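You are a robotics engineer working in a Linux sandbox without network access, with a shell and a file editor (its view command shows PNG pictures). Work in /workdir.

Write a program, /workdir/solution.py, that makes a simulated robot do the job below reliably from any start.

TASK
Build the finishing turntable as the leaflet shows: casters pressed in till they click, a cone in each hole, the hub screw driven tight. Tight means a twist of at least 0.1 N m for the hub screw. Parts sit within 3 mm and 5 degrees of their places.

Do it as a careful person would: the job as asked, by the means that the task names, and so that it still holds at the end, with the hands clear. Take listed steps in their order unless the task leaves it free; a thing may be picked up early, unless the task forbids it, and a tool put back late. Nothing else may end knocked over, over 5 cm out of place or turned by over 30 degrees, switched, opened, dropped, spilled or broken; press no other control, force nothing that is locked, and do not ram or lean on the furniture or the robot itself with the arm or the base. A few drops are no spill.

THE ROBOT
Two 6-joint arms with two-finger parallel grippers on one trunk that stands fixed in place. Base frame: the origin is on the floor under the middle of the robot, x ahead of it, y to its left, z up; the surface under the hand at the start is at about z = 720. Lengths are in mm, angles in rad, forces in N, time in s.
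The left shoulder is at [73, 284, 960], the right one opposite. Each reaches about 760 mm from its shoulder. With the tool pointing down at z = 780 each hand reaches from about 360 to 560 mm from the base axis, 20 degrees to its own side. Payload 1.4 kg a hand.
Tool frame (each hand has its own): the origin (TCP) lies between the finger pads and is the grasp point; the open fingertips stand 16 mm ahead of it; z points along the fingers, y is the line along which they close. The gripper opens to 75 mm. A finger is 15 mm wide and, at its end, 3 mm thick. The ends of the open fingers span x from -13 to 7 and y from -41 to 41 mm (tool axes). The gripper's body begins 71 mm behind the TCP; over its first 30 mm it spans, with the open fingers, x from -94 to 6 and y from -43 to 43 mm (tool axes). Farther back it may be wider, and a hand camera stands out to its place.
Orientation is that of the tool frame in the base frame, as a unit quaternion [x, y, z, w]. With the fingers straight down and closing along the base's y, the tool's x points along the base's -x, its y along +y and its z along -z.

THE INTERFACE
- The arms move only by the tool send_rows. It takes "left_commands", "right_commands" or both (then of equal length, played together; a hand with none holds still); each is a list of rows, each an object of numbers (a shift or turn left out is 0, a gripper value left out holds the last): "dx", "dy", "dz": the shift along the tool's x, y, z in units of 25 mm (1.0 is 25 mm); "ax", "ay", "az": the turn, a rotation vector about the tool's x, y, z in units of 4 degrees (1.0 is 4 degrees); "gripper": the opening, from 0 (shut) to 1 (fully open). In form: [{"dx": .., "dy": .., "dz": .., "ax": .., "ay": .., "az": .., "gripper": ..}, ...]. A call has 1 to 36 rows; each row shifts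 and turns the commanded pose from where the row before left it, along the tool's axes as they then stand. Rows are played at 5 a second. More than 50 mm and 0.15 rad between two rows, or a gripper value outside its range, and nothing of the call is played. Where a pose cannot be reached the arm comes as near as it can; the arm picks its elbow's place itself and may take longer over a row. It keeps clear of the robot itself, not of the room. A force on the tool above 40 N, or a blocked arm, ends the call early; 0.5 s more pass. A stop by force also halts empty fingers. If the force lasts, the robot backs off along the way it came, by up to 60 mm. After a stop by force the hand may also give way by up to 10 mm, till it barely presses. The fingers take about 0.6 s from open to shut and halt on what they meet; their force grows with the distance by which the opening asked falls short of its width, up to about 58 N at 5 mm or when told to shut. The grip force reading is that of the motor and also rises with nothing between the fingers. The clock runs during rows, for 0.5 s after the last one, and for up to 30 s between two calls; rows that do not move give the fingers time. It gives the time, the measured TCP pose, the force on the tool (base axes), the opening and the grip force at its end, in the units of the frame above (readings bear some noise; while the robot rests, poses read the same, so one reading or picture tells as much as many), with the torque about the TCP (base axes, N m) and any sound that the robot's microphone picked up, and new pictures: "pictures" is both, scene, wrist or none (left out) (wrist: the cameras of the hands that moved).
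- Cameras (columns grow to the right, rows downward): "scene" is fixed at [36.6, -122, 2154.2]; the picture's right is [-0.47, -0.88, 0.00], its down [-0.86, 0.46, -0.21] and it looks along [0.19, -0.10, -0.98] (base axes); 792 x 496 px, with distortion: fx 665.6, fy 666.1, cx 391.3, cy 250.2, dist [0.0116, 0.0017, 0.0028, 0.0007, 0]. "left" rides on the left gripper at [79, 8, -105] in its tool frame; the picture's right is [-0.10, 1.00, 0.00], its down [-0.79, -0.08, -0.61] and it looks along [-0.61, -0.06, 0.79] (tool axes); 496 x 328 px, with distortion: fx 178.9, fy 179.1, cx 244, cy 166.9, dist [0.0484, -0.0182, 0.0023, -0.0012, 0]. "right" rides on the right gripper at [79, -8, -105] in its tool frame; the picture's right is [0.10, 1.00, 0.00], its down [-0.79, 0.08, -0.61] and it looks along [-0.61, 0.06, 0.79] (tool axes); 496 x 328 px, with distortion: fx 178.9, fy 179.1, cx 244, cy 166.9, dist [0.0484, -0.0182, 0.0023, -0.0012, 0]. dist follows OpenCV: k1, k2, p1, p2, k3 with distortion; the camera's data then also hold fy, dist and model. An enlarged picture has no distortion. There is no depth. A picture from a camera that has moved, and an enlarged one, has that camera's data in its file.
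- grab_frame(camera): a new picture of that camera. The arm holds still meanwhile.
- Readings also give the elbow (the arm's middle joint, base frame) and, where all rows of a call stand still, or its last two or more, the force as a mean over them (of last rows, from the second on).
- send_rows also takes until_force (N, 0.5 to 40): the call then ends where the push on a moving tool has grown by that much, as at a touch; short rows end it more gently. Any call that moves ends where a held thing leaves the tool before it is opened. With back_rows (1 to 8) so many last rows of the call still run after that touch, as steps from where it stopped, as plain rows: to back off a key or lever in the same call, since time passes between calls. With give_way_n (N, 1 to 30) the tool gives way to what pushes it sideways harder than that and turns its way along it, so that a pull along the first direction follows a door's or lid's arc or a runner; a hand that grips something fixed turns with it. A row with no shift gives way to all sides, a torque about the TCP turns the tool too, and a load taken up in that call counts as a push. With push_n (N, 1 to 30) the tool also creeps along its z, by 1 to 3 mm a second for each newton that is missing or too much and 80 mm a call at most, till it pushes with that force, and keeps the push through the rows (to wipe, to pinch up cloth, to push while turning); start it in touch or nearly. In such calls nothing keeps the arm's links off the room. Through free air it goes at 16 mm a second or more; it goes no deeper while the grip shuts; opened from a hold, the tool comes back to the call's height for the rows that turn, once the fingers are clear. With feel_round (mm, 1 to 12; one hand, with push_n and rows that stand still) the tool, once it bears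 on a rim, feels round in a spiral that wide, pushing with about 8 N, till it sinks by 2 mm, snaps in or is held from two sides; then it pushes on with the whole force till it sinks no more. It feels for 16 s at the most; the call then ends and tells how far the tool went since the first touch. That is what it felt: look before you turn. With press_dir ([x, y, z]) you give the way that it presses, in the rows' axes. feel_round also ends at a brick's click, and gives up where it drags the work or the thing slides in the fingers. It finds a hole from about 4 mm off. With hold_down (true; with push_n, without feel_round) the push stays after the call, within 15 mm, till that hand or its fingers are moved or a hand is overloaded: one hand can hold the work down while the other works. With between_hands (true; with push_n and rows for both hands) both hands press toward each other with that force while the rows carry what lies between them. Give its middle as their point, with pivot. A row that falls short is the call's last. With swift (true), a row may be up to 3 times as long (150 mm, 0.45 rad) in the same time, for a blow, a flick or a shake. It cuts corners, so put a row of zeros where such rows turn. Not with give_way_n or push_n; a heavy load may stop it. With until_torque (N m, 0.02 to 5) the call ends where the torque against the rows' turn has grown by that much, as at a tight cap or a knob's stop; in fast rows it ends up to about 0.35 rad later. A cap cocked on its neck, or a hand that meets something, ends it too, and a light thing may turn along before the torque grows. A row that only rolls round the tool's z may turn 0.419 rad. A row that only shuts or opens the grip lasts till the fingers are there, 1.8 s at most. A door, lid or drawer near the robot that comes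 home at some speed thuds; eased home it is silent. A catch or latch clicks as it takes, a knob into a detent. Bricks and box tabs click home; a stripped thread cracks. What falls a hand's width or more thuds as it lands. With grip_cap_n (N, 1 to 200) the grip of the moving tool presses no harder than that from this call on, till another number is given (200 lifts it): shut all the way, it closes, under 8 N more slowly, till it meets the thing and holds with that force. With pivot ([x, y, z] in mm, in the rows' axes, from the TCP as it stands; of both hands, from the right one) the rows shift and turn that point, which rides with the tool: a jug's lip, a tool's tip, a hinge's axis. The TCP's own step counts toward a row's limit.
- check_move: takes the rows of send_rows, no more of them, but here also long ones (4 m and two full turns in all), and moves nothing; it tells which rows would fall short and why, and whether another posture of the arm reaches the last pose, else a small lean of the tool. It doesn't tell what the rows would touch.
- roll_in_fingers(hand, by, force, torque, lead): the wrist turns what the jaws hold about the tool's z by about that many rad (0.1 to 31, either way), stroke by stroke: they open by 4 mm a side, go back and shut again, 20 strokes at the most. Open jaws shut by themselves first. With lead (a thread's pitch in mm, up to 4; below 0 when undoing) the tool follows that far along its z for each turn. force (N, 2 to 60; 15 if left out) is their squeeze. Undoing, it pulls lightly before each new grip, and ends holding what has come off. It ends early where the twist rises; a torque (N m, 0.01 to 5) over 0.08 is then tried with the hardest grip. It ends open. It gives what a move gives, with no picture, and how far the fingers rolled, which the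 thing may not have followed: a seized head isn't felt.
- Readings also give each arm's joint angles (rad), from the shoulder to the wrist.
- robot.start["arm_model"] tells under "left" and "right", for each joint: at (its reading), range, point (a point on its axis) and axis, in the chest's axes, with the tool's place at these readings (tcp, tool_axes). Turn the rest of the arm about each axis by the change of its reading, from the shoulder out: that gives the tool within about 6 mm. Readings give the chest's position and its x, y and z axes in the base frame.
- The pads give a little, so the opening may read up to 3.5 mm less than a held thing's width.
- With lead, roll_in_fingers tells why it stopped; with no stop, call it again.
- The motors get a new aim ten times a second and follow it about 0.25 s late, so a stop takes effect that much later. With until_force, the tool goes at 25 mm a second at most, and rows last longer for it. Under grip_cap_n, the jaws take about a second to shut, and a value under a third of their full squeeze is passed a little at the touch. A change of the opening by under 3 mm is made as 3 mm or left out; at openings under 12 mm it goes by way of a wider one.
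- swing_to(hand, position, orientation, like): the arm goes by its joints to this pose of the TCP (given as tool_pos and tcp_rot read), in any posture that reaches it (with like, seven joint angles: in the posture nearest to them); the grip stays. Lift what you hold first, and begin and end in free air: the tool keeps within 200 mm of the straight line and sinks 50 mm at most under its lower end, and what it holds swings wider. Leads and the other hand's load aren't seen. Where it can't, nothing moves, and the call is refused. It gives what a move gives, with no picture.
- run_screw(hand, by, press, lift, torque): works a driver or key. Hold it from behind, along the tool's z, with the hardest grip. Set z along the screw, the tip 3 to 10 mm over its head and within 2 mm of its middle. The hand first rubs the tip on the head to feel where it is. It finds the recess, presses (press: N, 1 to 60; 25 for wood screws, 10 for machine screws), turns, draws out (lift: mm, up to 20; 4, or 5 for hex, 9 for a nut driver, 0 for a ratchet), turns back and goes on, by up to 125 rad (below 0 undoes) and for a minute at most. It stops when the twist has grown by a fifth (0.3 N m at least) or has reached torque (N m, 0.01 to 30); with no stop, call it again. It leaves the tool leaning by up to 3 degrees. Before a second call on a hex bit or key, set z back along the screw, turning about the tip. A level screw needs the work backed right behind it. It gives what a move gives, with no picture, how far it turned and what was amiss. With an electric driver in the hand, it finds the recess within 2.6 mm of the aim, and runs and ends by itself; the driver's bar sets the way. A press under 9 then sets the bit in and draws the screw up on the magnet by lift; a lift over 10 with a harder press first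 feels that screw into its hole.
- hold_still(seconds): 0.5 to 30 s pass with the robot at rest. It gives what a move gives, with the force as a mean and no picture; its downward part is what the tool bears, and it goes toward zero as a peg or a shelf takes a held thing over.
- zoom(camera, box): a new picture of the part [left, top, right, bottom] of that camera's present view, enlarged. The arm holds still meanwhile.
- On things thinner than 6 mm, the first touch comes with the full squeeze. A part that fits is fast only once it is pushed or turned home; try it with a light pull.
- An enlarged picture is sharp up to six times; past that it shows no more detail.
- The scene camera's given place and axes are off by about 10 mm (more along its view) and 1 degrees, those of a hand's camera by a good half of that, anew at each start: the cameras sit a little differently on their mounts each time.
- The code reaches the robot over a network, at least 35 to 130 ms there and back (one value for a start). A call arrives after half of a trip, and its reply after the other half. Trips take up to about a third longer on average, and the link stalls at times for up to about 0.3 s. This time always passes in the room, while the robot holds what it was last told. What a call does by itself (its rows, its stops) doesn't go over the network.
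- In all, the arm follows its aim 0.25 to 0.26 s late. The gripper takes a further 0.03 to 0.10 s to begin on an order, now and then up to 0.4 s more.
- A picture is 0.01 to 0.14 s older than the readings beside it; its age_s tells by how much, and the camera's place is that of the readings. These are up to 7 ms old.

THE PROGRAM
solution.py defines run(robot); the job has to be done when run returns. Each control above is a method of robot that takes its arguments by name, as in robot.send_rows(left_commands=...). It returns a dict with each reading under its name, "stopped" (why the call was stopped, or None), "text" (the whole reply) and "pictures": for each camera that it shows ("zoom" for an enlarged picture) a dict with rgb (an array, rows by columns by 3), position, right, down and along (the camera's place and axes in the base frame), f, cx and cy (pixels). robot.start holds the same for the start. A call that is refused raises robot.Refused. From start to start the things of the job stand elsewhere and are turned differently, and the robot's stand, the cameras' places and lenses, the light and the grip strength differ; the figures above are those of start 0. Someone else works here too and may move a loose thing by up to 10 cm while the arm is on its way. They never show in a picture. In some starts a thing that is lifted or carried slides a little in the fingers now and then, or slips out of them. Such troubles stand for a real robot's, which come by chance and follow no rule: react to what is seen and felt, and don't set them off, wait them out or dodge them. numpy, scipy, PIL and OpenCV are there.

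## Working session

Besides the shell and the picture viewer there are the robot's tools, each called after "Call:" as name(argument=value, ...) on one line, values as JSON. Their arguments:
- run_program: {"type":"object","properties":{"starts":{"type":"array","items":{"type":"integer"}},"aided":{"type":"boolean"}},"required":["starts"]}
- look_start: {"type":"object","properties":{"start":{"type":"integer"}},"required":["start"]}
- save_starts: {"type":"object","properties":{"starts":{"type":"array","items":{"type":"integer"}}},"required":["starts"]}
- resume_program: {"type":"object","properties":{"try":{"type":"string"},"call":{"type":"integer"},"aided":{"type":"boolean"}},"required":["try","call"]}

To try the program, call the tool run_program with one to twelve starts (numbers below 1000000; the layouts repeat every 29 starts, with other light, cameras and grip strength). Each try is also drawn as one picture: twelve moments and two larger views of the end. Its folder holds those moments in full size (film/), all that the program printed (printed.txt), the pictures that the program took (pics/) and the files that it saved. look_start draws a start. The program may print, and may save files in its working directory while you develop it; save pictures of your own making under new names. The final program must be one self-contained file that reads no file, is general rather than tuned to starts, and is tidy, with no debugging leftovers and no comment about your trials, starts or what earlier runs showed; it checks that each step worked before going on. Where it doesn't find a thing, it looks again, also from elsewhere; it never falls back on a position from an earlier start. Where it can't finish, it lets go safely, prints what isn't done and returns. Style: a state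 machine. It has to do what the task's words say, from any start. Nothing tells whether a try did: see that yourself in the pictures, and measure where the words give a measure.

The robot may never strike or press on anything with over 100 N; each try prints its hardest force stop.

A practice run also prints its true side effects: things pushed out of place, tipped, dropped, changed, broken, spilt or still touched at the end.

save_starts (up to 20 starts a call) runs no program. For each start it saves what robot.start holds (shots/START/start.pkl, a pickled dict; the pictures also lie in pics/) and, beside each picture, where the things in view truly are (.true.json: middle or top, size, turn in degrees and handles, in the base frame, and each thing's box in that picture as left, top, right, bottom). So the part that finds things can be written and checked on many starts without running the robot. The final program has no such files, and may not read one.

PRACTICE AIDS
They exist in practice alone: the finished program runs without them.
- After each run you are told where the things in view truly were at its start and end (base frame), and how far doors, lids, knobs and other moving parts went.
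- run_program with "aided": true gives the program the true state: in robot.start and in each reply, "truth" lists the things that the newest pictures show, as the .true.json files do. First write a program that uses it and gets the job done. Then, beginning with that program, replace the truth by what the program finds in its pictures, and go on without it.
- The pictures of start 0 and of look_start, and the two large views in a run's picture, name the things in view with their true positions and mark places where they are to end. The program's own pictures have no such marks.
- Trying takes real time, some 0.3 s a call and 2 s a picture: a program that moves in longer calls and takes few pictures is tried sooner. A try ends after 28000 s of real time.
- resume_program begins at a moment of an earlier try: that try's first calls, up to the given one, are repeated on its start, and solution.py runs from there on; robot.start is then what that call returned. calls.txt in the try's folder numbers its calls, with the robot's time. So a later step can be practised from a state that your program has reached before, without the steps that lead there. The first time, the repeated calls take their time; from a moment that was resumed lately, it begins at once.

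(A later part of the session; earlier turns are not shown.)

```bash
cd /workdir && sed -n 1,290p src/n_job.py
```

```text
# ---------------------------------------------------------------- the job, as a state machine

class State(Enum):
    SURVEY = auto()
    CHOOSE = auto()
    SEARCH = auto()
    EXAMINE = auto()
    TAKE = auto()
    CARRY = auto()
    SET_DOWN = auto()
    INSERT = auto()
    CLICK = auto()
    CHECK = auto()
    REVIEW = auto()
    FETCH_DRIVER = auto()
    SEAT_BIT = auto()
    DRIVE = auto()
    RETURN_DRIVER = auto()
    FINISH = auto()
    RECOVER = auto()
    GIVE_UP = auto()
    DONE = auto()


def leaflet(scene):
    """All seats, in the leaflet's order."""
    return ([Seat(scene, CASTER, BASE, (*hole, 11), 10, 10) for hole in BASE.holes]
            + [Seat(scene, SLEEVE, BASE, (0, 0, 21), 46), Seat(scene, PLATTER, BASE, (0, 0, 35), 32)]
            + [Seat(scene, CONE, PLATTER, (*hole, 4), 8, 8) for hole in PLATTER.holes]
            + [Seat(scene, WASHER, PLATTER, (0, 0, 28.4), 3.6), Seat(scene, SCREW, PLATTER, (0, 0, 28), 9.4, 9.4)])


class Job:
    """Each state is a method of the same name that does one step, checks it, and gives the next state.
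    Trouble in any of them leads to RECOVER."""

    PECKS = np.array([[(0, 0), (0, 0), (0, 0), (1, 0), (-1, 0), (0, 1), (0, -1)],
                      [(0, 0), (0, 0), (2, 0), (-2, 0), (1, 1), (-1, -1), (0, 0)],
                      [(0, 0), (1, -1), (-1, 1), (0, 2), (0, -2), (3, 0), (-3, 0)]])
    ABOVE_ALL = TABLE + 96
    THREAD = 6.6
    MOST_TROUBLES, MOST_STATES, MOST_SETBACKS, MOST_SECONDS = 45, 500, 6, 6000

    def __init__(self, robot):
        self.robot, self.cell = robot, Cell(robot)
        self.scene = self.cell.scene
        self.steps, self.filled = leaflet(self.scene), []
        self.cones, (self.washer, self.screw) = self.steps[-8:-2], self.steps[-2:]
        self.arm = self.part = self.move = self.unchecked = self.driver_home = None
        self.places, self.setbacks = [], []
        self.states = self.troubles = self.sweeps = self.searches = self.attempts = self.detours = self.drives = self.reviews_due = 0
        self.tight = self.quitting = False
        self.driven = 0.0

    def run(self, state=State.SURVEY):
        while state is not State.DONE:
            self.states += 1
            state = self.step(State.GIVE_UP if self.is_spent() and not self.quitting else state)
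        missing = [f"{count} {shape.name}(s) not fitted" for shape, count in Counter(seat.shape for seat in self.free).items()]
        missing += ["the hub screw isn't tight"] * (not self.tight)
        missing += ["the driver isn't back in its block"] * (self.driver_home is not None)
        print("Not done: " + "; ".join(missing) if missing else "The turntable is built.")

    def step(self, state):
        try:
            return getattr(self, state.name.lower())()
        except (Trouble, self.robot.Refused, ValueError, IndexError) as trouble:
            print(f"{state.name}: {trouble}")
            self.troubles += 1
            if self.troubles > self.MOST_TROUBLES + 12:
                return State.DONE
            if state in (State.EXAMINE, State.TAKE):
                self.setbacks.append(self.part.middle)
            if state in (State.TAKE, State.INSERT, State.SET_DOWN, State.FETCH_DRIVER, State.DRIVE):
                self.arm.shunned.append(self.arm.q)
            return State.RECOVER

    def is_spent(self):
        seconds = max(arm.reply["time_s"] for arm in self.cell.arms.values())
        return self.troubles > self.MOST_TROUBLES or self.states > self.MOST_STATES or seconds > self.MOST_SECONDS

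    @property
    def free(self):
        return [seat for seat in self.steps if seat not in self.filled]

    @property
    def seats(self):
        """The free seats of the leaflet's present step."""
        return [seat for seat in self.free if seat.shape is self.free[0].shape]

    @property
    def wanted(self):
        return Counter(seat.shape for seat in self.free if seat.shape is not PLATTER)

    def use(self, arm):
        self.arm = arm
        self.cell.make_way(arm)
        return arm

    def setbacks_at(self, part):
        return sum(length(part.middle - place) < 20 for place in self.setbacks)

    def fill(self, seat):
        """Count a seat as filled, and make a fresh start for the next one."""
        self.filled += [seat] * (seat not in self.filled)
        self.scene.fitted += [seat] * (seat not in self.scene.fitted and seat.shape is not PLATTER)
        self.searches = self.detours = 0
        for arm in self.cell.arms.values():
            arm.shunned = []

    def unfill(self, seat):
        """Count the part at a seat as a loose one again."""
        print(f"the {seat.shape.name} doesn't sit in its place")
        self.filled = [other for other in self.filled if other is not seat]
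        self.scene.fitted.remove(seat)
        self.part = Thing(seat.shape, seat.pose, 2.0)
        self.scene.loose.append(self.part)

    def notice(self, views, near, radius):
        """Find the loose parts round a point. A cone that stands in one of the mounted platter's holes isn't loose."""
        self.cell.notice(views, self.wanted, near, radius)
        if self.cell.level_of(PLATTER) == TABLE:
            return
        for part in [part for part in self.scene.loose if part.shape is CONE and tilt_of(part.pose) < 6]:
            foot = place(inverse(self.scene.fixtures[PLATTER].pose) @ part.pose)
            if abs(length(foot[:2]) - length(PLATTER.holes[0])) < 4 and abs(foot[2] - self.cones[0].foot[2]) < 3.5:
                self.scene.loose.remove(part)
                for seat in self.cones:
                    if length(seat.middle - part.middle) < 8:
                        self.fill(seat)

    # ------------------------------------------------------------ finding parts

    def survey(self):
        cell = self.cell
        if self.sweeps == 3:
            return State.GIVE_UP
        self.sweeps += 1
        for arm in cell.arms.values():
            arm.swing(arm.parked)
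        cell.calibrate(cell.sweep(15 * (self.sweeps - 1)))
        cell.place_fixtures()
        if any(shape not in self.scene.fixtures for shape in (BASE, PLATTER, DRIVER)):
            return State.SURVEY
        cell.study_base()
        cell.place_fixtures()
        cell.notice(cell.survey, self.wanted, np.array([200.0, -130.0, TABLE]), 720)
        cell.survey = None
        return State.CHOOSE

    def choose(self):
        things = [*self.scene.loose, *self.scene.fixtures.values()] if self.free else []
        parts = [part for part in things if part.shape is self.free[0].shape and self.setbacks_at(part) < self.MOST_SETBACKS]
        if self.reviews_due and not any(part.shape is CONE for part in parts):
            return State.REVIEW
        if not self.free:
            return State.FINISH if self.tight else State.FETCH_DRIVER
        if not parts:
            return State.GIVE_UP if self.free[0].shape is PLATTER else State.SEARCH

        def difficulty(part):
            nearest = min((length(other.middle - part.middle) for other in self.scene.loose if other is not part), default=99)
            return 3 * self.setbacks_at(part) + (tilt_of(part.pose) > 20) + (nearest < 50) - part.agreement

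        self.part = min(parts, key=difficulty)
        return State.EXAMINE

    def search(self):
        """Look closely at the next place where a missing part may lie: first where one was lost, then all over."""
        if not self.places:
            if self.searches == 2:
                return State.GIVE_UP
            self.searches += 1
            rows = [grid([x], np.arange(-640, 480, 170)[::way] + 60 * self.searches - 60, [TABLE])
                    for x, way in ((280, 1), (450, -1), (620, 1))]
            self.places = [place for place in np.concatenate(rows) if self.scene.has_room_near(place)]
        target = self.places.pop(0)
        views = [self.cell.sight(target, 290, 170, slant=10 + 12 * (self.searches // 2))]
        views += [self.cell.arms[views[0].hand].look(spot, 80) for spot in target + grid([-60, 60], [-60, 60], [0])]
        self.notice(views, target, 150)
        return State.CHOOSE

    def examine(self):
        """Look closely at the chosen part and its neighbours, and plan its move. One view will do for a part that
        stands upright where it was expected."""
        cell, part, views, filled = self.cell, self.part, [], len(self.filled)
        if part.shape is PLATTER:
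            if not cell.track(PLATTER, cell.sight(part.middle, 280, 130, slant=15), 10):
                cell.refind(PLATTER)
        else:
            for slant in (28, 12):
                views.append(cell.sight(part.middle, 170, 55, slant=slant, unlike=views, apart=30, skip=[part, *self.scene.loose]))
                if tilt_of(part.pose) < 5 or len(views) == 2:
                    self.notice(views, part.middle, 60)
                    found = min((other for other in self.scene.loose if other.shape is part.shape),
                                key=lambda other: length(other.middle - part.middle), default=None)
                    gap = length(found.middle - part.middle) if found else np.inf
                    if gap < 5 and tilt_of(found.pose) < 3 and found.agreement > 0.4:
                        break
            if len(self.filled) > filled:
                return State.CHOOSE
            if gap > 30:
                self.setbacks += [part.middle] * 2
                self.places.insert(0, part.middle * [1, 1, 0] + [0, 0, TABLE])
                return State.SEARCH
            self.part = part = found
        self.move = plan_move(cell, part, {arm: arm.takings(part) for arm in cell.arms.values()}, self.seats, 5 * self.detours)
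        if self.move is None or self.move.cost > DEAD_END:
            raise Trouble(f"no hand can move the {part.shape.name} at {part.middle.round()}")
        return State.TAKE

    # ------------------------------------------------------------ moving parts

    def take(self):
        arm, part, move = self.use(self.move.arm), self.part, self.move
        if part.shape is not PLATTER:
            part.pose = move.taking @ move.grasp
        offset = place(move.taking @ shift(*arm.FINGERTIPS)) - part.middle
        arm.hover(move.taking, 30, 40, move.opening)
        self.cell.follow_part(arm, part)
        arm.move(placed(move.taking, part.middle + offset + [0, 0, 3]) @ shift(*-arm.FINGERTIPS), 15)
        self.cell.follow_part(arm, part)
        arm.steer(part.middle + offset, arm.FINGERTIPS, (0.9, 0.8, 1.2))
        if length(place(arm.pose @ shift(*arm.FINGERTIPS)) - part.middle - offset) > 4.5:
            raise Trouble(f"the fingers don't get round the {part.shape.name}")
        arm.grip(part)
        self.attempts = 0
        arm.rise(30, 25)
        return State.CARRY

    def carry(self):
        """Bring the held part over a free seat, or over a free spot of the table, as suits the way it is held."""
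        cell, arm = self.cell, self.use(self.arm)
        arm.inspect()
        part, ways = Thing(arm.held.shape, arm.pose @ arm.held.pose), {arm: arm.holding()}
        if self.attempts < len(self.PECKS) and not self.quitting:
            self.move = plan_move(cell, part, ways, self.seats, 5 * self.detours + 4)
        else:
            self.move = cheapest(detours(cell, part, ways, self.seats))
        self.move = self.move or plan_shedding(cell, arm)
        seat = self.move.seat
        if seat is None:
            arm.hover(self.move.setting, 30, 50)
            return State.SET_DOWN
        planned, plate = seat.middle, self.scene.fixtures[seat.plate]
        arm.hover(self.move.setting, seat.entry + 22, max(seat.entry + 22, self.ABOVE_ALL - seat.pose[2, 3]))
        if part.shape is PLATTER:
            view = cell.sight(plate.middle, 320, 130, slant=58, skip=[plate])
            there = cell.fit_plate(BASE, view, 8).support > 0.4
        else:
            view = arm.look(plate.middle, 130)
            there = cell.track(seat.plate, view, 10, 12)
        if not there:
            self.use(arm).park()
            cell.refind(seat.plate)
            return State.CARRY
        if part.shape is CONE and len(self.seats) > 1 and cone_votes(view, seat.pose) > 0.6:
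            self.fill(seat)
            return State.CARRY
        return State.INSERT if length(seat.middle - planned) < 14 else State.CARRY

    def set_down(self):
        arm = self.arm
        goal = self.move.setting @ arm.held.pose
        arm.approach(goal)
        arm.sink_to(goal[2, 3] - 3)
        self.part = arm.let_go(arm.held.shape.width + arm.RELEASE)
        self.detours += 1
        if self.part.shape is PLATTER:
            self.cell.place_plate(PLATTER, self.part.pose)
        else:
            self.part.agreement = 2.0
            self.scene.loose.append(self.part)
        arm.rise(30, 25)
        return State.GIVE_UP if self.quitting else State.CHOOSE

    def insert(self):
        """Aim by sight, feel for the hole, and lower the part into it. Each touch beside the hole tells the rim's
        true height, and so sharpens the aim; a shallow seat is touched beside the hole on purpose."""
        arm, seat = self.arm, self.move.seat
        pecks = self.PECKS[self.attempts] * (2.2 if seat.shape in (PLATTER, WASHER) else 1.3)
        pecks = np.r_[[(0, 6)], pecks] if seat.entry < 6 else pecks
        across = unit(arm.pose[:3, 1] * [1, 1, 0])
        offsets = pecks @ [np.cross(across, [0, 0, 1]), across]
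        self.attempts += 1
        arm.sounds, touch = [], None
        arm.approach(shift(*offsets[0]) @ seat.mouth)
        arm.inspect()
        for offset in offsets:
            if not self.follow_seat(seat):
```

```bash
cd /workdir && sed -n 291,560p src/n_job.py
```

```text
                return State.CARRY
            arm.aim(shift(*offset) @ seat.mouth)
            rim = touch or seat.mouth[2, 3]
            depth = arm.peck(rim)
            if depth > (min(4.5, seat.entry - 1.3) if touch else 5.0):
                if arm.lower_into(seat.pose):
                    return self.release(seat)
                arm.approach(seat.mouth)
                continue
            if depth < (1.0 if touch else 4.0):
                touch = self.learn_from_touch(seat)
            arm.sink_to((touch or rim) + arm.HOVER, rows=2)
        raise Trouble(f"the {seat.shape.name} didn't go into its seat")

    def follow_seat(self, seat):
        """Follow a seat's plate with the holding hand's camera, unless the held platter hides it."""
        return seat.shape is PLATTER or self.cell.track(seat.plate, self.arm.look(self.scene.fixtures[seat.plate].middle, 130))

    def learn_from_touch(self, seat):
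        """See how the held part, which stands on the seat's rim, lies to the seat; gives the height of its foot."""
        self.arm.inspect()
        if seat.shape is PLATTER:
            self.cell.relate_platter(self.arm, seat.foot[2] + seat.entry)
        elif self.follow_seat(seat):
            self.arm.touch_at(seat.mouth[2, 3])
        return self.arm.foot[2]

    def release(self, seat):
        arm, self.unchecked = self.arm, seat
        part = arm.let_go(seat.shape.width + arm.RELEASE)
        if seat.shape is PLATTER:
            self.cell.place_plate(PLATTER, placed(part.pose, [*place(part.pose)[:2], self.cell.MOUNTED]))
            self.scene.fitted = [other for other in self.scene.fitted if other.shape is SLEEVE]
        else:
            self.scene.fitted.append(seat)
        arm.rise(30, 25)
        return State.CLICK if seat.shape is CASTER else State.CHECK

    def click(self):
        """Press a caster home with the shut fingertips, harder and harder till it clicks."""
        seat = self.unchecked
        for _ in range(3):
            if self.has_clicked():
                break
            push = cheapest(plan_push(arm, place(seat.pose @ shift(z=CASTER.height + 2))) for arm in self.cell.arms.values())
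            arm = self.use(push.arm)
            arm.hover(push.pose, 12, 16, 0)
            if not self.cell.track(BASE, arm.look(self.scene.fixtures[BASE].middle, 130), 8):
                self.cell.refind(BASE)
                return State.CLICK
            top, way = place(seat.pose @ shift(z=CASTER.height + 2)), arm.sinking(arm.FINGERTIPS)[0]
            arm.move(placed(push.pose, top - arm.HOVER * way) @ shift(*-arm.FINGERTIPS), 12)
            arm.steer(top - arm.HOVER * way, arm.FINGERTIPS, (4.0, 0.8, 0.6))
            arm.sink(arm.FINGERTIPS, place(arm.pose @ shift(*arm.FINGERTIPS))[2] - top[2], 0.012)
            for force in (12, 6, 6, 6):
                if not self.has_clicked() and place(arm.pose @ shift(*arm.FINGERTIPS))[2] > top[2] - 9:
                    arm.press([0, 0, -force], arm.FINGERTIPS, force / 12)
            arm.relax()
            arm.rise(25, 25)
        return self.conclude(self.has_clicked())

    def has_clicked(self):
        return any("snap" in arm.sounds for arm in self.cell.arms.values())

    def check(self):
        """See that the part just set in sits in its place."""
        cell, seat, platter = self.cell, self.unchecked, self.scene.fixtures[PLATTER]
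        if seat.shape is PLATTER:
            if not cell.track(PLATTER, cell.sight(seat.middle, 260, 130, slant=20, skip=[platter]), 6):
                cell.refind(PLATTER)
            return self.conclude(True)
        if seat.shape is CONE:
            view, self.reviews_due = self.arm.look(platter.middle, 130), 3
            if cell.track(PLATTER, view, 8) and cone_votes(view, seat.pose) > 0.3:
                return self.conclude(True)
            self.conclude(True)
            return State.REVIEW
        return self.conclude(cell.are_filled([seat])[0])

    def conclude(self, filled):
        """Count the seat just worked on as filled, or its part as a loose one again."""
        seat, self.unchecked = self.unchecked, None
        for arm in self.cell.arms.values():
            arm.sounds = []
        if filled:
            self.fill(seat)
            return State.CHOOSE
        self.unfill(seat)
        return State.EXAMINE

    def review(self):
        """See which of the platter's holes truly have their cones."""
        self.reviews_due -= 1
        for seat, filled in zip(self.cones, self.cell.are_filled(self.cones)):
            if filled and seat not in self.filled:
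                self.fill(seat)
            elif not filled and seat in self.filled:
                self.unfill(seat)
        self.reviews_due = 0
        return State.CHOOSE

    # ------------------------------------------------------------ the hub screw

    @property
    def screw_pose(self):
        return self.screw.pose @ shift(z=-self.driven)

    @property
    def screw_top(self):
        return self.screw_pose @ shift(z=SCREW.height)

    def fetch_driver(self):
        driver = self.scene.fixtures[DRIVER]
        self.move = cheapest(move for arm in self.cell.arms.values()
                             for move in plan_driving(arm, driver_takings(arm, driver), place(self.screw_top)))
        if self.move is None:
            print("no hand can bring the driver to the screw")
            return State.GIVE_UP
        arm = self.use(self.move.arm)
        arm.travel(arm.joints(self.move.taking @ shift(z=-DRIVER.APPROACH)), self.move.opening)
        fit = fit_pose(DRIVER, driver.pose, [arm.look(driver.middle + [0, 0, 20], 130)], spread_matrix((1, 1, 5), (3, 3, 2)), (6, 3, 1.5, 1))
        if fit.support < 0.3:
            self.cell.refind_driver()
            raise Trouble("the driver wasn't in front of the hand")
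        driver.pose = fit.pose
        T = driver.pose @ inverse(self.move.grasp)
        arm.move(T, 15)
        arm.steer(place(T), (0, 0, 0), 1.2)
        arm.grip(driver)
        self.driver_home = driver.pose
        arm.move(raised(arm.pose, DRIVER.DRAW), 10)
        return State.SEAT_BIT

    def seat_bit(self):
        """Lower the bit into the screw's recess, watched from two sides by the other hand."""
        cell, arm = self.cell, self.use(self.arm)
        self.drives += 1
        move = cheapest(plan_driving(arm, arm.holding(), place(self.screw_top)))
        if move is None or self.drives > 5:
            return State.GIVE_UP
        arm.hover(move.setting, 22, 26)
        watcher, posts = cell.other(arm), []
        for _ in range(2):
            posts.append(cell.sight(place(self.screw_top), 220, 130, slant=65, unlike=posts, apart=70, skip=[self.screw]))
        if cell.fit_plate(PLATTER, posts[-1], 8, 6).support < 0.3:
            self.use(arm).park()
            cell.refind(PLATTER)
            return State.SEAT_BIT
        posts = [view.q for view in posts]
        for look in range(30):
            top, views = self.screw_top, []
            posts.reverse()
            for q in posts:
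                if abs(q - watcher.q).max() > 0.05:
                    watcher.travel(q)
                views.append(watcher.look(place(top) + [0, 0, 45], 75))
                if pin(views[-1], HEAD, self.screw_pose, [(WASHER, self.washer.pose)]) < 0.3:
                    raise Trouble("the screw's head isn't to be seen")
            arm.read(watcher.reply)
            tip, support = find_bit(views, arm.pose @ arm.held.pose, 6 if look else 16)
            if support < 0.35:
                raise Trouble("the driver's bit isn't to be seen")
            arm.held.pose = inverse(arm.pose) @ tip
            miss, way = place(tip) - place(top), arm.sinking(place(arm.held.pose))[0]
            if length(miss[:2]) < 1.3 and miss[2] < -1.8:
                return State.DRIVE
            if length((miss + way * max(miss[2], 0))[:2]) < 1.0 and -1.8 < miss[2] < 11:
                arm.sink_to(top[2, 3] - 5)
                continue
            if miss[2] < 2:
                arm.sink_to(top[2, 3] + arm.HOVER)
            arm.aim(top)
        raise Trouble("the bit didn't go into the recess")

    def drive(self):
        """Press the driver, which starts it, and follow the screw down till the clutch clicks."""
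        arm, point = self.arm, place(self.arm.held.pose)
        start, arm.sounds = arm.foot[2], []
        down = arm.joints(raised(arm.pose, -0.5)) - arm.joints(arm.pose)
        arm.press([0, 0, -15], point, 1.0)
        for spell in range(26):
            arm.send([arm.order + down * (spell < 12)] * 8)
            if "click" in arm.sounds:
                break
            if spell in (14, 19):
                arm.press([0, 0, -2.5], point, 0.5)
        arm.relax()
        self.driven = float(np.clip(self.driven + start - arm.foot[2], 0, self.THREAD))
        self.tight = "click" in arm.sounds and self.driven > self.THREAD / 2
        arm.move(raised(arm.pose, 22), 8)
        return State.RETURN_DRIVER if self.tight else State.SEAT_BIT

    def return_driver(self):
        arm = self.use(self.arm)
        rim = placed(self.driver_home, [*place(self.driver_home)[:2], TABLE + BLOCK.thickness])
        arm.hover(rim @ inverse(arm.held.pose), 12, 25)
        for offset in np.r_[np.zeros((2, 3)), ring(4, 0, 6), ring(8, 0, 12)]:
            arm.aim(shift(*offset) @ rim, 0.8)
            arm.sink_to(rim[2, 3] - 12)
            if arm.foot[2] < rim[2, 3] - 6:
                break
            arm.sink_to(rim[2, 3] + arm.HOVER)
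        else:
            raise Trouble("the bit didn't go into the block")
        arm.move(arm.upright_at(placed(rim, [*arm.foot[:2], DRIVER.REST - 2])), 10)
        arm.let_go(arm.FULL_OPENING)
        self.scene.set_fixture(DRIVER, self.driver_home)
        self.driver_home, self.reviews_due = None, 3
        arm.move(arm.pose @ shift(z=-DRIVER.APPROACH), 15)
        return State.GIVE_UP if self.quitting else State.CHOOSE

    # ------------------------------------------------------------ endings

    def finish(self):
        """Take the hands clear."""
        for arm in self.cell.arms.values():
            self.use(arm).park()
        return State.DONE

    def recover(self):
        """Find out what the hands still hold, lift them clear, and take up the job where it makes sense."""
        if self.cell.survey is not None:
            return State.GIVE_UP if self.quitting else State.SURVEY
        for arm in self.cell.arms.values():
            arm.rest(2)
            if arm.has_lost():
                lost, arm.held = Thing(arm.held.shape, arm.pose @ arm.held.pose), None
                print(f"the {lost.shape.name} has slipped out of the {arm.hand} hand")
                self.places.insert(0, lost.middle * [1, 1, 0] + [0, 0, TABLE])
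                if lost.shape is PLATTER:
                    self.scene.set_fixture(PLATTER, placed(np.eye(4), self.places[0]))
            if arm.pose[2, 3] < self.ABOVE_ALL:
                arm.relax()
                arm.rest(3, None if arm.held else max(arm.opening, self.move.opening if self.move else 0))
                arm.rise(self.ABOVE_ALL + 10 - arm.pose[2, 3])
        if self.quitting or self.driver_home is not None and not self.arm.held:
            return State.GIVE_UP
        if self.arm and self.arm.held:
            if self.arm.held.shape is DRIVER:
                return State.RETURN_DRIVER if self.tight else State.SEAT_BIT
            return State.CARRY
        if self.unchecked:
            return State.CLICK if self.unchecked.shape is CASTER else State.CHECK
        return State.CHOOSE

    def give_up(self):
        """Put down what is held: in its place or on a free spot, and failing that, gently where it is."""
        if not self.quitting:
            self.quitting, self.troubles = True, self.MOST_TROUBLES
        arm = self.arm
        if arm and arm.held:
            if self.troubles < self.MOST_TROUBLES + 6:
                return State.RETURN_DRIVER if arm.held.shape is DRIVER else State.CARRY
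            points = np.concatenate(arm.held.shape.hulls(arm.pose @ arm.held.pose))
            arm.follow(arm.joints(straight(arm.pose, raised(arm.pose, (self.scene.ground_at(points) - points[:, 2]).max()), 10)))
            arm.let_go(arm.FULL_OPENING)
            arm.rise(60)
        return State.FINISH


def run(robot):
    Job(robot).run()
```

```bash
cd /workdir && cat src/h_scene.py src/i_parts.py
```

```text
# ---------------------------------------------------------------- what lies where

class Thing:
    """A shape at a pose; the agreement tells how well the pictures bore it out."""

    def __init__(self, shape, pose, agreement=1.0):
        self.shape, self.pose, self.agreement = shape, pose, agreement

    @property
    def middle(self):
        return carry(self.pose, self.shape.middle)[0]

    def hulls(self):
        return self.shape.hulls(self.pose)

    def distance(self, points):
        return self.shape.distance(carry(inverse(self.pose), points))


class Seat(Thing):
    """A part's place on a plate. Its foot lies at a point of the plate's axes, and meets the rim of its
    hole that much higher (entry); so much of the seated part is out of sight (buried)."""

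    def __init__(self, scene, shape, plate, foot, entry, buried=0.0):
        self.scene, self.shape, self.plate, self.foot, self.entry, self.buried = scene, shape, plate, foot, entry, buried

    @property
    def pose(self):
        return self.scene.fixtures[self.plate].pose @ shift(*self.foot)

    @property
    def mouth(self):
        """The part's pose as it meets the rim."""
        return self.pose @ shift(z=self.entry)

    def edges(self, view, T):
        edges = self.shape.edges(view, T)
        return edges[edges.points[:, 2] > self.buried - 0.1]

    def is_filled(self, views):
        """Whether views, placed in this seat's axes, show the part in its place."""
        fit = fit_pose(self, np.eye(4), views, spread_matrix(4, 3), (4.0, 2.5, 1.5, 1.0, 0.6))
        offset = length(carry(fit.pose, self.shape.middle) - self.shape.middle)[0]
        coloured = self.shape is not CONE or max(cone_votes(view, fit.pose) for view in views) > 0.3
        return coloured and offset < 2.8 and tilt_of(fit.pose) < 6 and fit.support > 0.35


class Laden:
    """A plate with parts in its seats. All of them hide edges, and cones add theirs."""

    def __init__(self, plate, seats):
        self.plate, self.seats = plate, seats

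    def edges(self, view, T):
        hidden, parts = view.blank(), []

        def shown(edges):
            return edges[hidden[view.index(view.project(carry(T, edges.points)))] == 0]

        standing = [(seat.shape.hulls(T @ shift(*seat.foot))[0], seat) for seat in self.seats]
        standing += [(hull, None) for hull in self.plate.hulls(T)[1:]]
        for hull, seat in sorted(standing, key=lambda pair: length(pair[0].mean(0) - view.eye)):
            if view.scale(hull).max() < 50:
                if seat and seat.shape is CONE:
                    parts.append(shown(seat.edges(view, T @ shift(*seat.foot)).shifted(seat.foot)))
                view.paint(hidden, [hull])
        return Edges.join(parts + [shown(self.plate.all_edges)])


class Raster:
    """A square grid over the table; rows run along x and columns along y."""

    LOW, HIGH = np.array([100.0, -880.0]), np.array([900.0, 720.0])

    def __init__(self, cell):
        self.cell = cell
        self.shape = tuple(((self.HIGH - self.LOW) / cell).astype(int))

    def points(self, z):
        return grid(*[low + self.cell * np.arange(n) for low, n in zip(self.LOW, self.shape)], [z]).reshape(self.shape + (3,))

    def index(self, points):
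        cells = np.clip(np.rint((points[..., :2] - self.LOW) / self.cell), 0, np.array(self.shape) - 1).astype(int)
        return cells[..., 0], cells[..., 1]

    def fill(self, image, points, value):
        corners = np.rint((points[:, 1::-1] - self.LOW[::-1]) / self.cell * 8).astype(np.int32)
        return cv2.fillConvexPoly(image, cv2.convexHull(corners), float(value), shift=3)

    def seen_from(self, view, image, z):
        """The image, laid out level at height z, as the view's camera would see it."""
        axes = np.array([[0, self.cell, self.LOW[0]], [self.cell, 0, self.LOW[1]], [0, 0, z]]) - np.outer(view.eye, [0, 0, 1])
        lens = np.array([[view.focal, 0, view.centre[0]], [0, view.focal, view.centre[1]], [0, 0, 1]])
        return cv2.warpPerspective(image, lens @ view.pose[:3, :3].T @ axes, view.rgb.shape[1::-1], flags=cv2.INTER_NEAREST)


FINE, COARSE = Raster(1.0), Raster(4.0)


def disc(radius):
    return cv2.getStructuringElement(cv2.MORPH_ELLIPSE, (2 * int(round(radius)) + 1,) * 2)


def from_above(views, z, colour):
    """For each cell of the coarse raster at height z: how well it is seen, and the vote for a colour."""
    points = COARSE.points(z)
    seen, votes = np.zeros(COARSE.shape), np.zeros(COARSE.shape)
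    for view in views:
        uv, scale = view.project(points), view.scale(points)
        weight = view.open_at(uv) * (scale < 50) * np.minimum(scale, 1.5) * unit(view.eye - points)[..., 2] ** 4
        seen += weight
        votes += weight * sample(view.colours()[..., colour].copy(), uv)
    return seen, votes / np.maximum(seen, 1e-9)


class Scene:
    """The wooden things and the driver (fixtures), the loose parts, and the parts already fitted."""

    SHELF, SHOULDER = ((-200, -600, 826), (184, 600, 915)), (60, 300, 60, 826, 1010)

    def __init__(self):
        self.fixtures, self.loose, self.fitted, self.arms = {}, [], [], {}
        self.ground = np.full(FINE.shape, TABLE, np.float32)
        self.crowded, self.clutter = np.zeros(COARSE.shape, bool), np.full(COARSE.shape, TABLE)
        self.littered, self.wall = self.crowded, Raster.LOW[1]

    def distance(self, points, skip=()):
        """How far points are from everything but the things to skip; exact only up to 50 mm."""
        nearest = np.minimum.reduce([points[..., 2] - self.clutter[COARSE.index(points)], points[..., 1] - self.wall,
                                     box_distance(points, *self.SHELF), pillar_distance(abs(points), *self.SHOULDER)])
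        low, high = points.reshape(-1, 3).min(0), points.reshape(-1, 3).max(0)
        for thing in [*self.fixtures.values(), *self.loose, *self.fitted, *self.arms.values()]:
            middle, reach = thing.middle, thing.shape.extent + 50
            if thing not in skip and box_distance(middle, low, high) < reach:
                close = ((points - middle) ** 2).sum(-1) < reach ** 2
                nearest[close] = np.minimum(nearest[close], thing.distance(points[close]))
        return nearest

    def set_fixture(self, shape, pose):
        self.fixtures.setdefault(shape, Thing(shape, pose)).pose = pose
        self.lay_ground()

    def remove(self, thing):
        self.loose = [part for part in self.loose if part is not thing]
        self.fixtures.pop(thing.shape, None)
        self.lay_ground()

    def lay_ground(self):
        """Lay out the heights at which parts can rest."""
        self.ground[:] = TABLE
        for thing in sorted(self.fixtures.values(), key=lambda thing: thing.middle[2]):
            thing.shape.emboss(self.ground, thing.pose)

    def covered(self, things, margin):
        """The cells of the coarse raster that lie under these things or within a margin of them."""
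        mask = np.zeros(COARSE.shape, np.uint8)
        for hull in (hull for thing in things for hull in thing.hulls()):
            COARSE.fill(mask, hull, 1)
        return cv2.dilate(mask, disc(margin / COARSE.cell)) > 0

    def map_clutter(self, views):
        """Mark as crowded all that is neither table nor kit: the floor, the wall, the leaflet and other kits.
        The deeper in such a patch, the taller it may be. Mark as littered all that isn't bare table."""
        littered = (from_above(views, TABLE + 8, BARE)[1] < 0.6) & ~self.covered(self.fixtures.values(), 16)
        self.littered = cv2.morphologyEx(littered.astype(np.uint8), cv2.MORPH_OPEN, np.ones((2, 2))) > 0
        seen, brown = from_above(views, TABLE + 5, BROWN)
        foreign = (((brown < 0.35) | (seen < 0.01)) & ~self.covered(self.fixtures.values(), 12)).astype(np.uint8)
        broad = cv2.morphologyEx(foreign, cv2.MORPH_OPEN, disc(6))
        self.crowded = cv2.morphologyEx(broad, cv2.MORPH_CLOSE, disc(10)) > 0
        self.crowded &= ~self.covered(self.fixtures.values(), 12)
        near, far = COARSE.index(np.array([[290, 0], [560, 0]]))[0]
        standing = self.crowded.astype(np.uint8)
        standing[:near] = standing[near]
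        depth = COARSE.cell * cv2.distanceTransform(standing, cv2.DIST_L2, 5)
        self.clutter = TABLE + np.minimum(45 * cv2.dilate(standing, disc(1)) + 2 * depth, 300)
        self.wall = COARSE.LOW[1] + COARSE.cell * np.median(standing[near:far].argmin(1)) - 75

    def has_room_near(self, point):
        return not self.crowded[COARSE.index(point + ring(70, 0, 8))].all()

    def free_spots(self, part, near, count):
        """Roomy spots on the table for a part, well spread, and the nearer to a point the better."""
        others = [thing for thing in [*self.fixtures.values(), *self.loose] if thing is not part]
        taken = self.crowded | self.covered(others, 0) | self.littered & ~self.covered([part], 12)
        room = COARSE.cell * cv2.distanceTransform((~taken).astype(np.uint8), cv2.DIST_L2, 5)
        points = COARSE.points(TABLE)
        spare = room - part.shape.extent
        fit = (spare > 0) & (points[..., 0] > 270) & (points[..., 0] < 600) & (abs(points[..., 1]) < 560)
        points, merit = points[fit], (np.minimum(spare, 60) - 0.08 * length(points - near))[fit]
        spots = []
        while len(points) and len(spots) < count:
            spots.append(points[merit.argmax(), :2])
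            apart = length(points[:, :2] - spots[-1]) > 90
            points, merit = points[apart], merit[apart]
        return np.array(spots).reshape(-1, 2)

    def ground_at(self, points):
        return self.ground[FINE.index(points)]

    def dropped(self, solid, spots):
        """Poses of a part let down onto the ground; a spot is its middle's x and y, its heading and its tilt."""
        poses = leaning(np.c_[spots[:, :2], np.zeros(len(spots))], spots[:, 2], spots[:, 3]) @ shift(z=-solid.height / 2)
        skin = carry(poses, solid.skin)
        poses[:, 2, 3] += (self.ground_at(skin) - skin[..., 2]).max(1)
        return poses

    def holes(self):
        plates = [thing for thing in self.fixtures.values() if isinstance(thing.shape, Plate)]
        spots = [carry(t.pose, np.array([(x, y, 0) for x, y, *_ in [*t.shape.holes, *t.shape.pillars]])) for t in plates]
        return np.concatenate(spots + [np.zeros((0, 3))])[:, :2]
# ---------------------------------------------------------------- finding the small parts

class Evidence:
    """What one view says for and against a part at each pixel (in per cent), given the fixtures."""

    ODD = DARK + 1

    def __init__(self, view, scene):
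        self.view = view
        plates = [thing for thing in scene.fixtures.values() if isinstance(thing.shape, Plate)]
        maps = view.colours([thing.hulls()[:1] for thing in plates])
        self.floor = np.full(view.rgb.shape[:2], TABLE, np.int16)
        for z in np.r_[np.arange(TABLE + 3, 800, 3), np.arange(800, min(view.eye[2] - 20, scene.ground.max()), 10)]:
            self.floor[FINE.seen_from(view, scene.ground, z) >= z] = z
        plain = np.maximum(maps[..., BARE], maps[..., WOOD] * (1 - maps[..., STEEL]) * (1 - maps[..., YELLOW]))
        self.votes = np.dstack([200 * maps[..., :self.ODD] - 100, 30 - 40 * plain]).astype(np.int8)
        self.free = view.clear.copy()
        self.free[:2], self.free[-2:], self.free[:, :2], self.free[:, -2:] = 0, 0, 0, 0
        for thing in scene.fixtures.values():
            self.explain(thing.hulls()[1:] if thing in plates else thing.hulls(), 2.0)
        for thing in scene.fitted:
            self.explain(thing.hulls())

    def explain(self, hulls, margin=1.0):
        """Pixels within these outlines no longer speak for or against another part."""
        for hull in hulls:
            scale = self.view.scale(hull.mean(0))
            if scale < 50:
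                self.free[cv2.dilate(self.view.paint(self.view.blank(), [hull]), disc(margin * scale)) > 0] = 0

    def sees(self, point, slack=0.0):
        uv = self.view.project(point)
        return bool(self.view.scale(point) < 50 and (uv > -slack).all() and (uv < self.view.size + slack).all())

    def worth(self, point):
        """How well this view shows a point."""
        row, column = self.view.index(self.view.project(point))
        shown = self.sees(point, -15 * self.view.scale(point)) and self.view.clear[row, column] and self.floor[row, column] < point[2] + 5
        return self.view.scale(point) * unit(self.view.eye - point)[2] * (1.0 if shown else 0.3)

    def weigh(self, solid, poses):
        """The area (mm2) that speaks for each of many poses less that against it, and the area that tells."""
        view = self.view
        eyes = carry(inverse(poses), view.eye[None])[:, 0]
        back = unit(eyes - solid.middle)
        facing = back @ solid.normals.T
        local = carry(inverse(view.pose) @ poses, solid.points)
        uv = local[..., :2] * (view.focal / np.maximum(local[..., 2:], 1)) + view.centre
        row, column = view.index(uv)
        height = poses[:, 2, :3] @ solid.points.T + poses[:, 2, 3:]
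        weight = np.maximum(facing, 0) * solid.areas_seen(eyes) * self.free[row, column] * (height > self.floor[row, column] - 2)
        votes = self.votes[row, column, solid.colours] / 100
        if solid.metal:
            mirrored = 2 * facing * (poses[:, 2, :3] @ solid.normals.T) - (poses[:, 2, :3] * back).sum(1)[:, None]
            dim, odd = (mirrored < 0.2) & (solid.colours != DARK), self.votes[row, column, self.ODD] / 100
            votes = np.where(dim, np.maximum(odd, 0.5 * votes) / 0.4, np.maximum(votes, 2 * odd - 0.9))
            weight = weight * np.where(dim, 0.4, 1)
        return (weight * votes).sum(-1), weight.sum(-1)

    def seeds(self, colour):
        """Points on the ground under unexplained patches of a colour."""
        patches = ((self.votes[..., colour] > -20) & (self.free > 0)).astype(np.uint8)
        patches = cv2.morphologyEx(patches, cv2.MORPH_CLOSE, disc(1))
        count, labels, stats, middles = cv2.connectedComponentsWithStats(patches)
        for label in range(1, count):
            pixels = np.argwhere(labels == label)[:, ::-1] if stats[label, 4] >= 6 else None
            if pixels is None:
                continue
            points = self.view.at_height(pixels, self.floor[labels == label][:, None] + 12)
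            area = len(pixels) / self.view.scale(points.mean(0)) ** 2
            if 20 < area < 3500:
                cells = np.unique(np.rint((points - points.mean(0))[:, :2] / 30), axis=0, return_inverse=True)[1].ravel()
                for cell in np.nonzero(np.bincount(cells) > len(points) * min(150 / area, 0.3))[0]:
                    yield points[cells == cell].mean(0)

    def halo(self, thing):
        """The share of a part's surroundings that has the part's colour too."""
        scale = self.view.scale(thing.middle)
        inside = self.view.paint(self.view.blank(), thing.hulls())
        around = (cv2.dilate(inside, disc(6 * scale)) > cv2.dilate(inside, disc(2.5 * scale))) & (self.free > 0)
        return (self.votes[..., thing.shape.colour][around] > 0).sum(), around.sum()


class Guess(Thing):
    """A part's likeliest pose near a point. Its gain is the area that speaks for it, edges included,
    and its agreement that area's share of the whole."""

    RESTING, PROPPED = spread_matrix((0.3, 0.3, 15), (3, 3, 1)), spread_matrix(12, 3)

    def __init__(self, solid, seed, eye, scene, evidence):
        evidence = sorted((e for e in evidence if e.sees(seed, 10)), key=lambda e: -e.worth(seed))
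        self.shape, self.scene, self.evidence, self.gain, self.agreement = solid, scene, evidence[:4], 0.0, 0.0
        level = np.ptp(scene.ground_at(seed + np.r_[ring(solid.extent / 2, 0, 12), ring(0.8 * solid.extent, 0, 20)])) < 2
        tilts = solid.rests if level else sorted({*solid.rests, *range(20, 180, 28)})
        turns = np.concatenate([grid([0] if tilt % 180 == 0 else range(0, 360, 30), [tilt]) for tilt in tilts])
        holes = scene.holes()
        starts = [np.array([*hole, 0, 0]) for hole in holes[length(holes - seed[:2]) < 25]]
        starts += [self.centred(seed, eye, 0, 0, [[0, 0, solid.height]])]
        spots = np.array([self.centred(seed, eye, *turned, solid.bulk) for turned in turns] + starts)
        gains = self.rate(scene.dropped(solid, spots))[0]
        if gains.max() > 0:
            order = [k for k in np.argsort(-gains) if (gains[spots[:, 3] == spots[k, 3]] > gains[k]).sum() < 3]
            chosen = {*order[:6], *np.nonzero(spots[:, 3] % 180 == 0)[0]}
            self.gain, self.pose, self.edge_gain = max((self.polish(spots[k], level) for k in chosen), key=lambda trial: trial[0])
            self.review()

    def centred(self, seed, eye, heading, tilt, mark):
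        """The spot at which a part so turned has a mark (in its own axes) on the line from the eye to the seed."""
        pose = self.scene.dropped(self.shape, np.array([[*seed[:2], heading, tilt]]))[0]
        mark, middle = carry(pose, np.r_[mark, self.shape.middle])
        return np.r_[(seed + (eye - seed) * (mark - seed)[2] / (eye - seed)[2] + middle - mark)[:2], heading, tilt]

    def rate(self, poses):
        gain, area, total = np.zeros(len(poses)), np.zeros(len(poses)), 1e-9
        for evidence in self.evidence:
            weight = min(evidence.view.scale(place(poses[0])), 3.0)
            more, seen = evidence.weigh(self.shape, poses)
            gain, area, total = gain + weight * more, area + weight * seen, total + weight
        resting = abs(tilt_of(poses)[:, None] - self.shape.rests).min(1) < 2
        return (gain - np.where(resting, 0, 0.06) * area) / total, area / total

    def polish(self, spot, level):
        """Improve a spot by colour and then by edges; gives the gain, the pose and the edges' part of the gain."""
        moves = np.r_[np.zeros((1, 4)), np.diag([1, 1, 4, 0 if level else 3]), np.diag([-1, -1, -4, 0 if level else -3])]
        for size in (4, 4, 4, 2, 2, 2, 1, 1, 1):
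            gains = self.rate(self.scene.dropped(self.shape, spot + size * moves))[0]
            spot = spot + size * moves[gains.argmax()]
        prior = self.RESTING if spot[3] in self.shape.rests else self.PROPPED
        fit = fit_pose(self.shape, self.scene.dropped(self.shape, spot[None])[0], [e.view for e in self.evidence[:2]], prior,
                       (2.5, 1.5, 1.0))
        edge_gain = 5 * fit.count * (fit.support - 0.35)
        return self.rate(fit.pose[None])[0][0] + edge_gain, fit.pose, edge_gain

    def review(self):
        (gain,), (area,) = self.rate(self.pose[None])
        alike, around = np.sum([evidence.halo(self) for evidence in self.evidence] + [(0, 1)], 0)
        self.gain = gain + min(self.edge_gain, max(gain, 0)) - area * 1.5 * max(alike / around - 0.1, 0)
        self.agreement = self.gain / (area + 0.015 * self.shape.areas.sum())


def relocate(scene, part, view, span=9.0):
    """Fit a part anew in a view that may show it some millimetres off. Gives its pose, or None if
    neither colour nor edges bear it out; a part that is mostly hidden keeps its pose."""
    evidence, solid = Evidence(view, scene), part.shape
    across = np.linspace(-span, span, 15)
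    offsets = grid(across, across, [0]) @ view.pose[:3, :3].T
    poses = shift(*offsets.T) @ part.pose
    gain, area = evidence.weigh(solid, poses)
    whole = solid.areas.sum() / 4
    merit = gain / whole + edge_score(solid.edges(view, part.pose), poses, view, 1.0) - 0.1 * (length(offsets) / span) ** 2
    if np.median(area) < 0.25 * whole:
        return part.pose
    fit = fit_pose(solid, poses[merit.argmax()], [view], spread_matrix((1, 1, 8), (3, 3, 1.5)), (1.8, 1.2, 0.8, 0.6), part.pose)
    (gain,), (area,) = evidence.weigh(solid, fit.pose[None])
    return fit.pose if area < 0.3 * whole or gain > -0.2 * area or fit.support > 0.4 else None


def find_parts(scene, evidence, wanted, near, radius):
    """The parts that best explain the views, at most so many of each kind as wanted."""
    guesses, found = [], []
    for colour in {solid.colour for solid in wanted}:
        seeds = []
        for seed, eye in ((seed, e.view.eye) for e in evidence for seed in e.seeds(colour)):
            if length((seed - near)[:2]) < radius and not scene.crowded[COARSE.index(seed)] \
                    and all(length((seed - other)[:2]) > 9 for other in seeds):
                seeds.append(seed)
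                guesses += [Guess(solid, seed, eye, scene, evidence) for solid in wanted if solid.colour == colour]
    while True:
        guesses = [guess for guess in guesses
                   if guess.agreement > 0.15 and wanted[guess.shape] > sum(part.shape is guess.shape for part in found)]
        if not guesses:
            return found
        best = max(guesses, key=lambda guess: guess.gain * guess.agreement)
        found.append(best)
        for one in best.evidence:
            one.explain(best.hulls())
        guesses = [guess for guess in guesses if best.distance(guess.middle[None])[0] > 3]
        for guess in guesses:
            if length(guess.middle - best.middle) < 80:
                guess.review()
```

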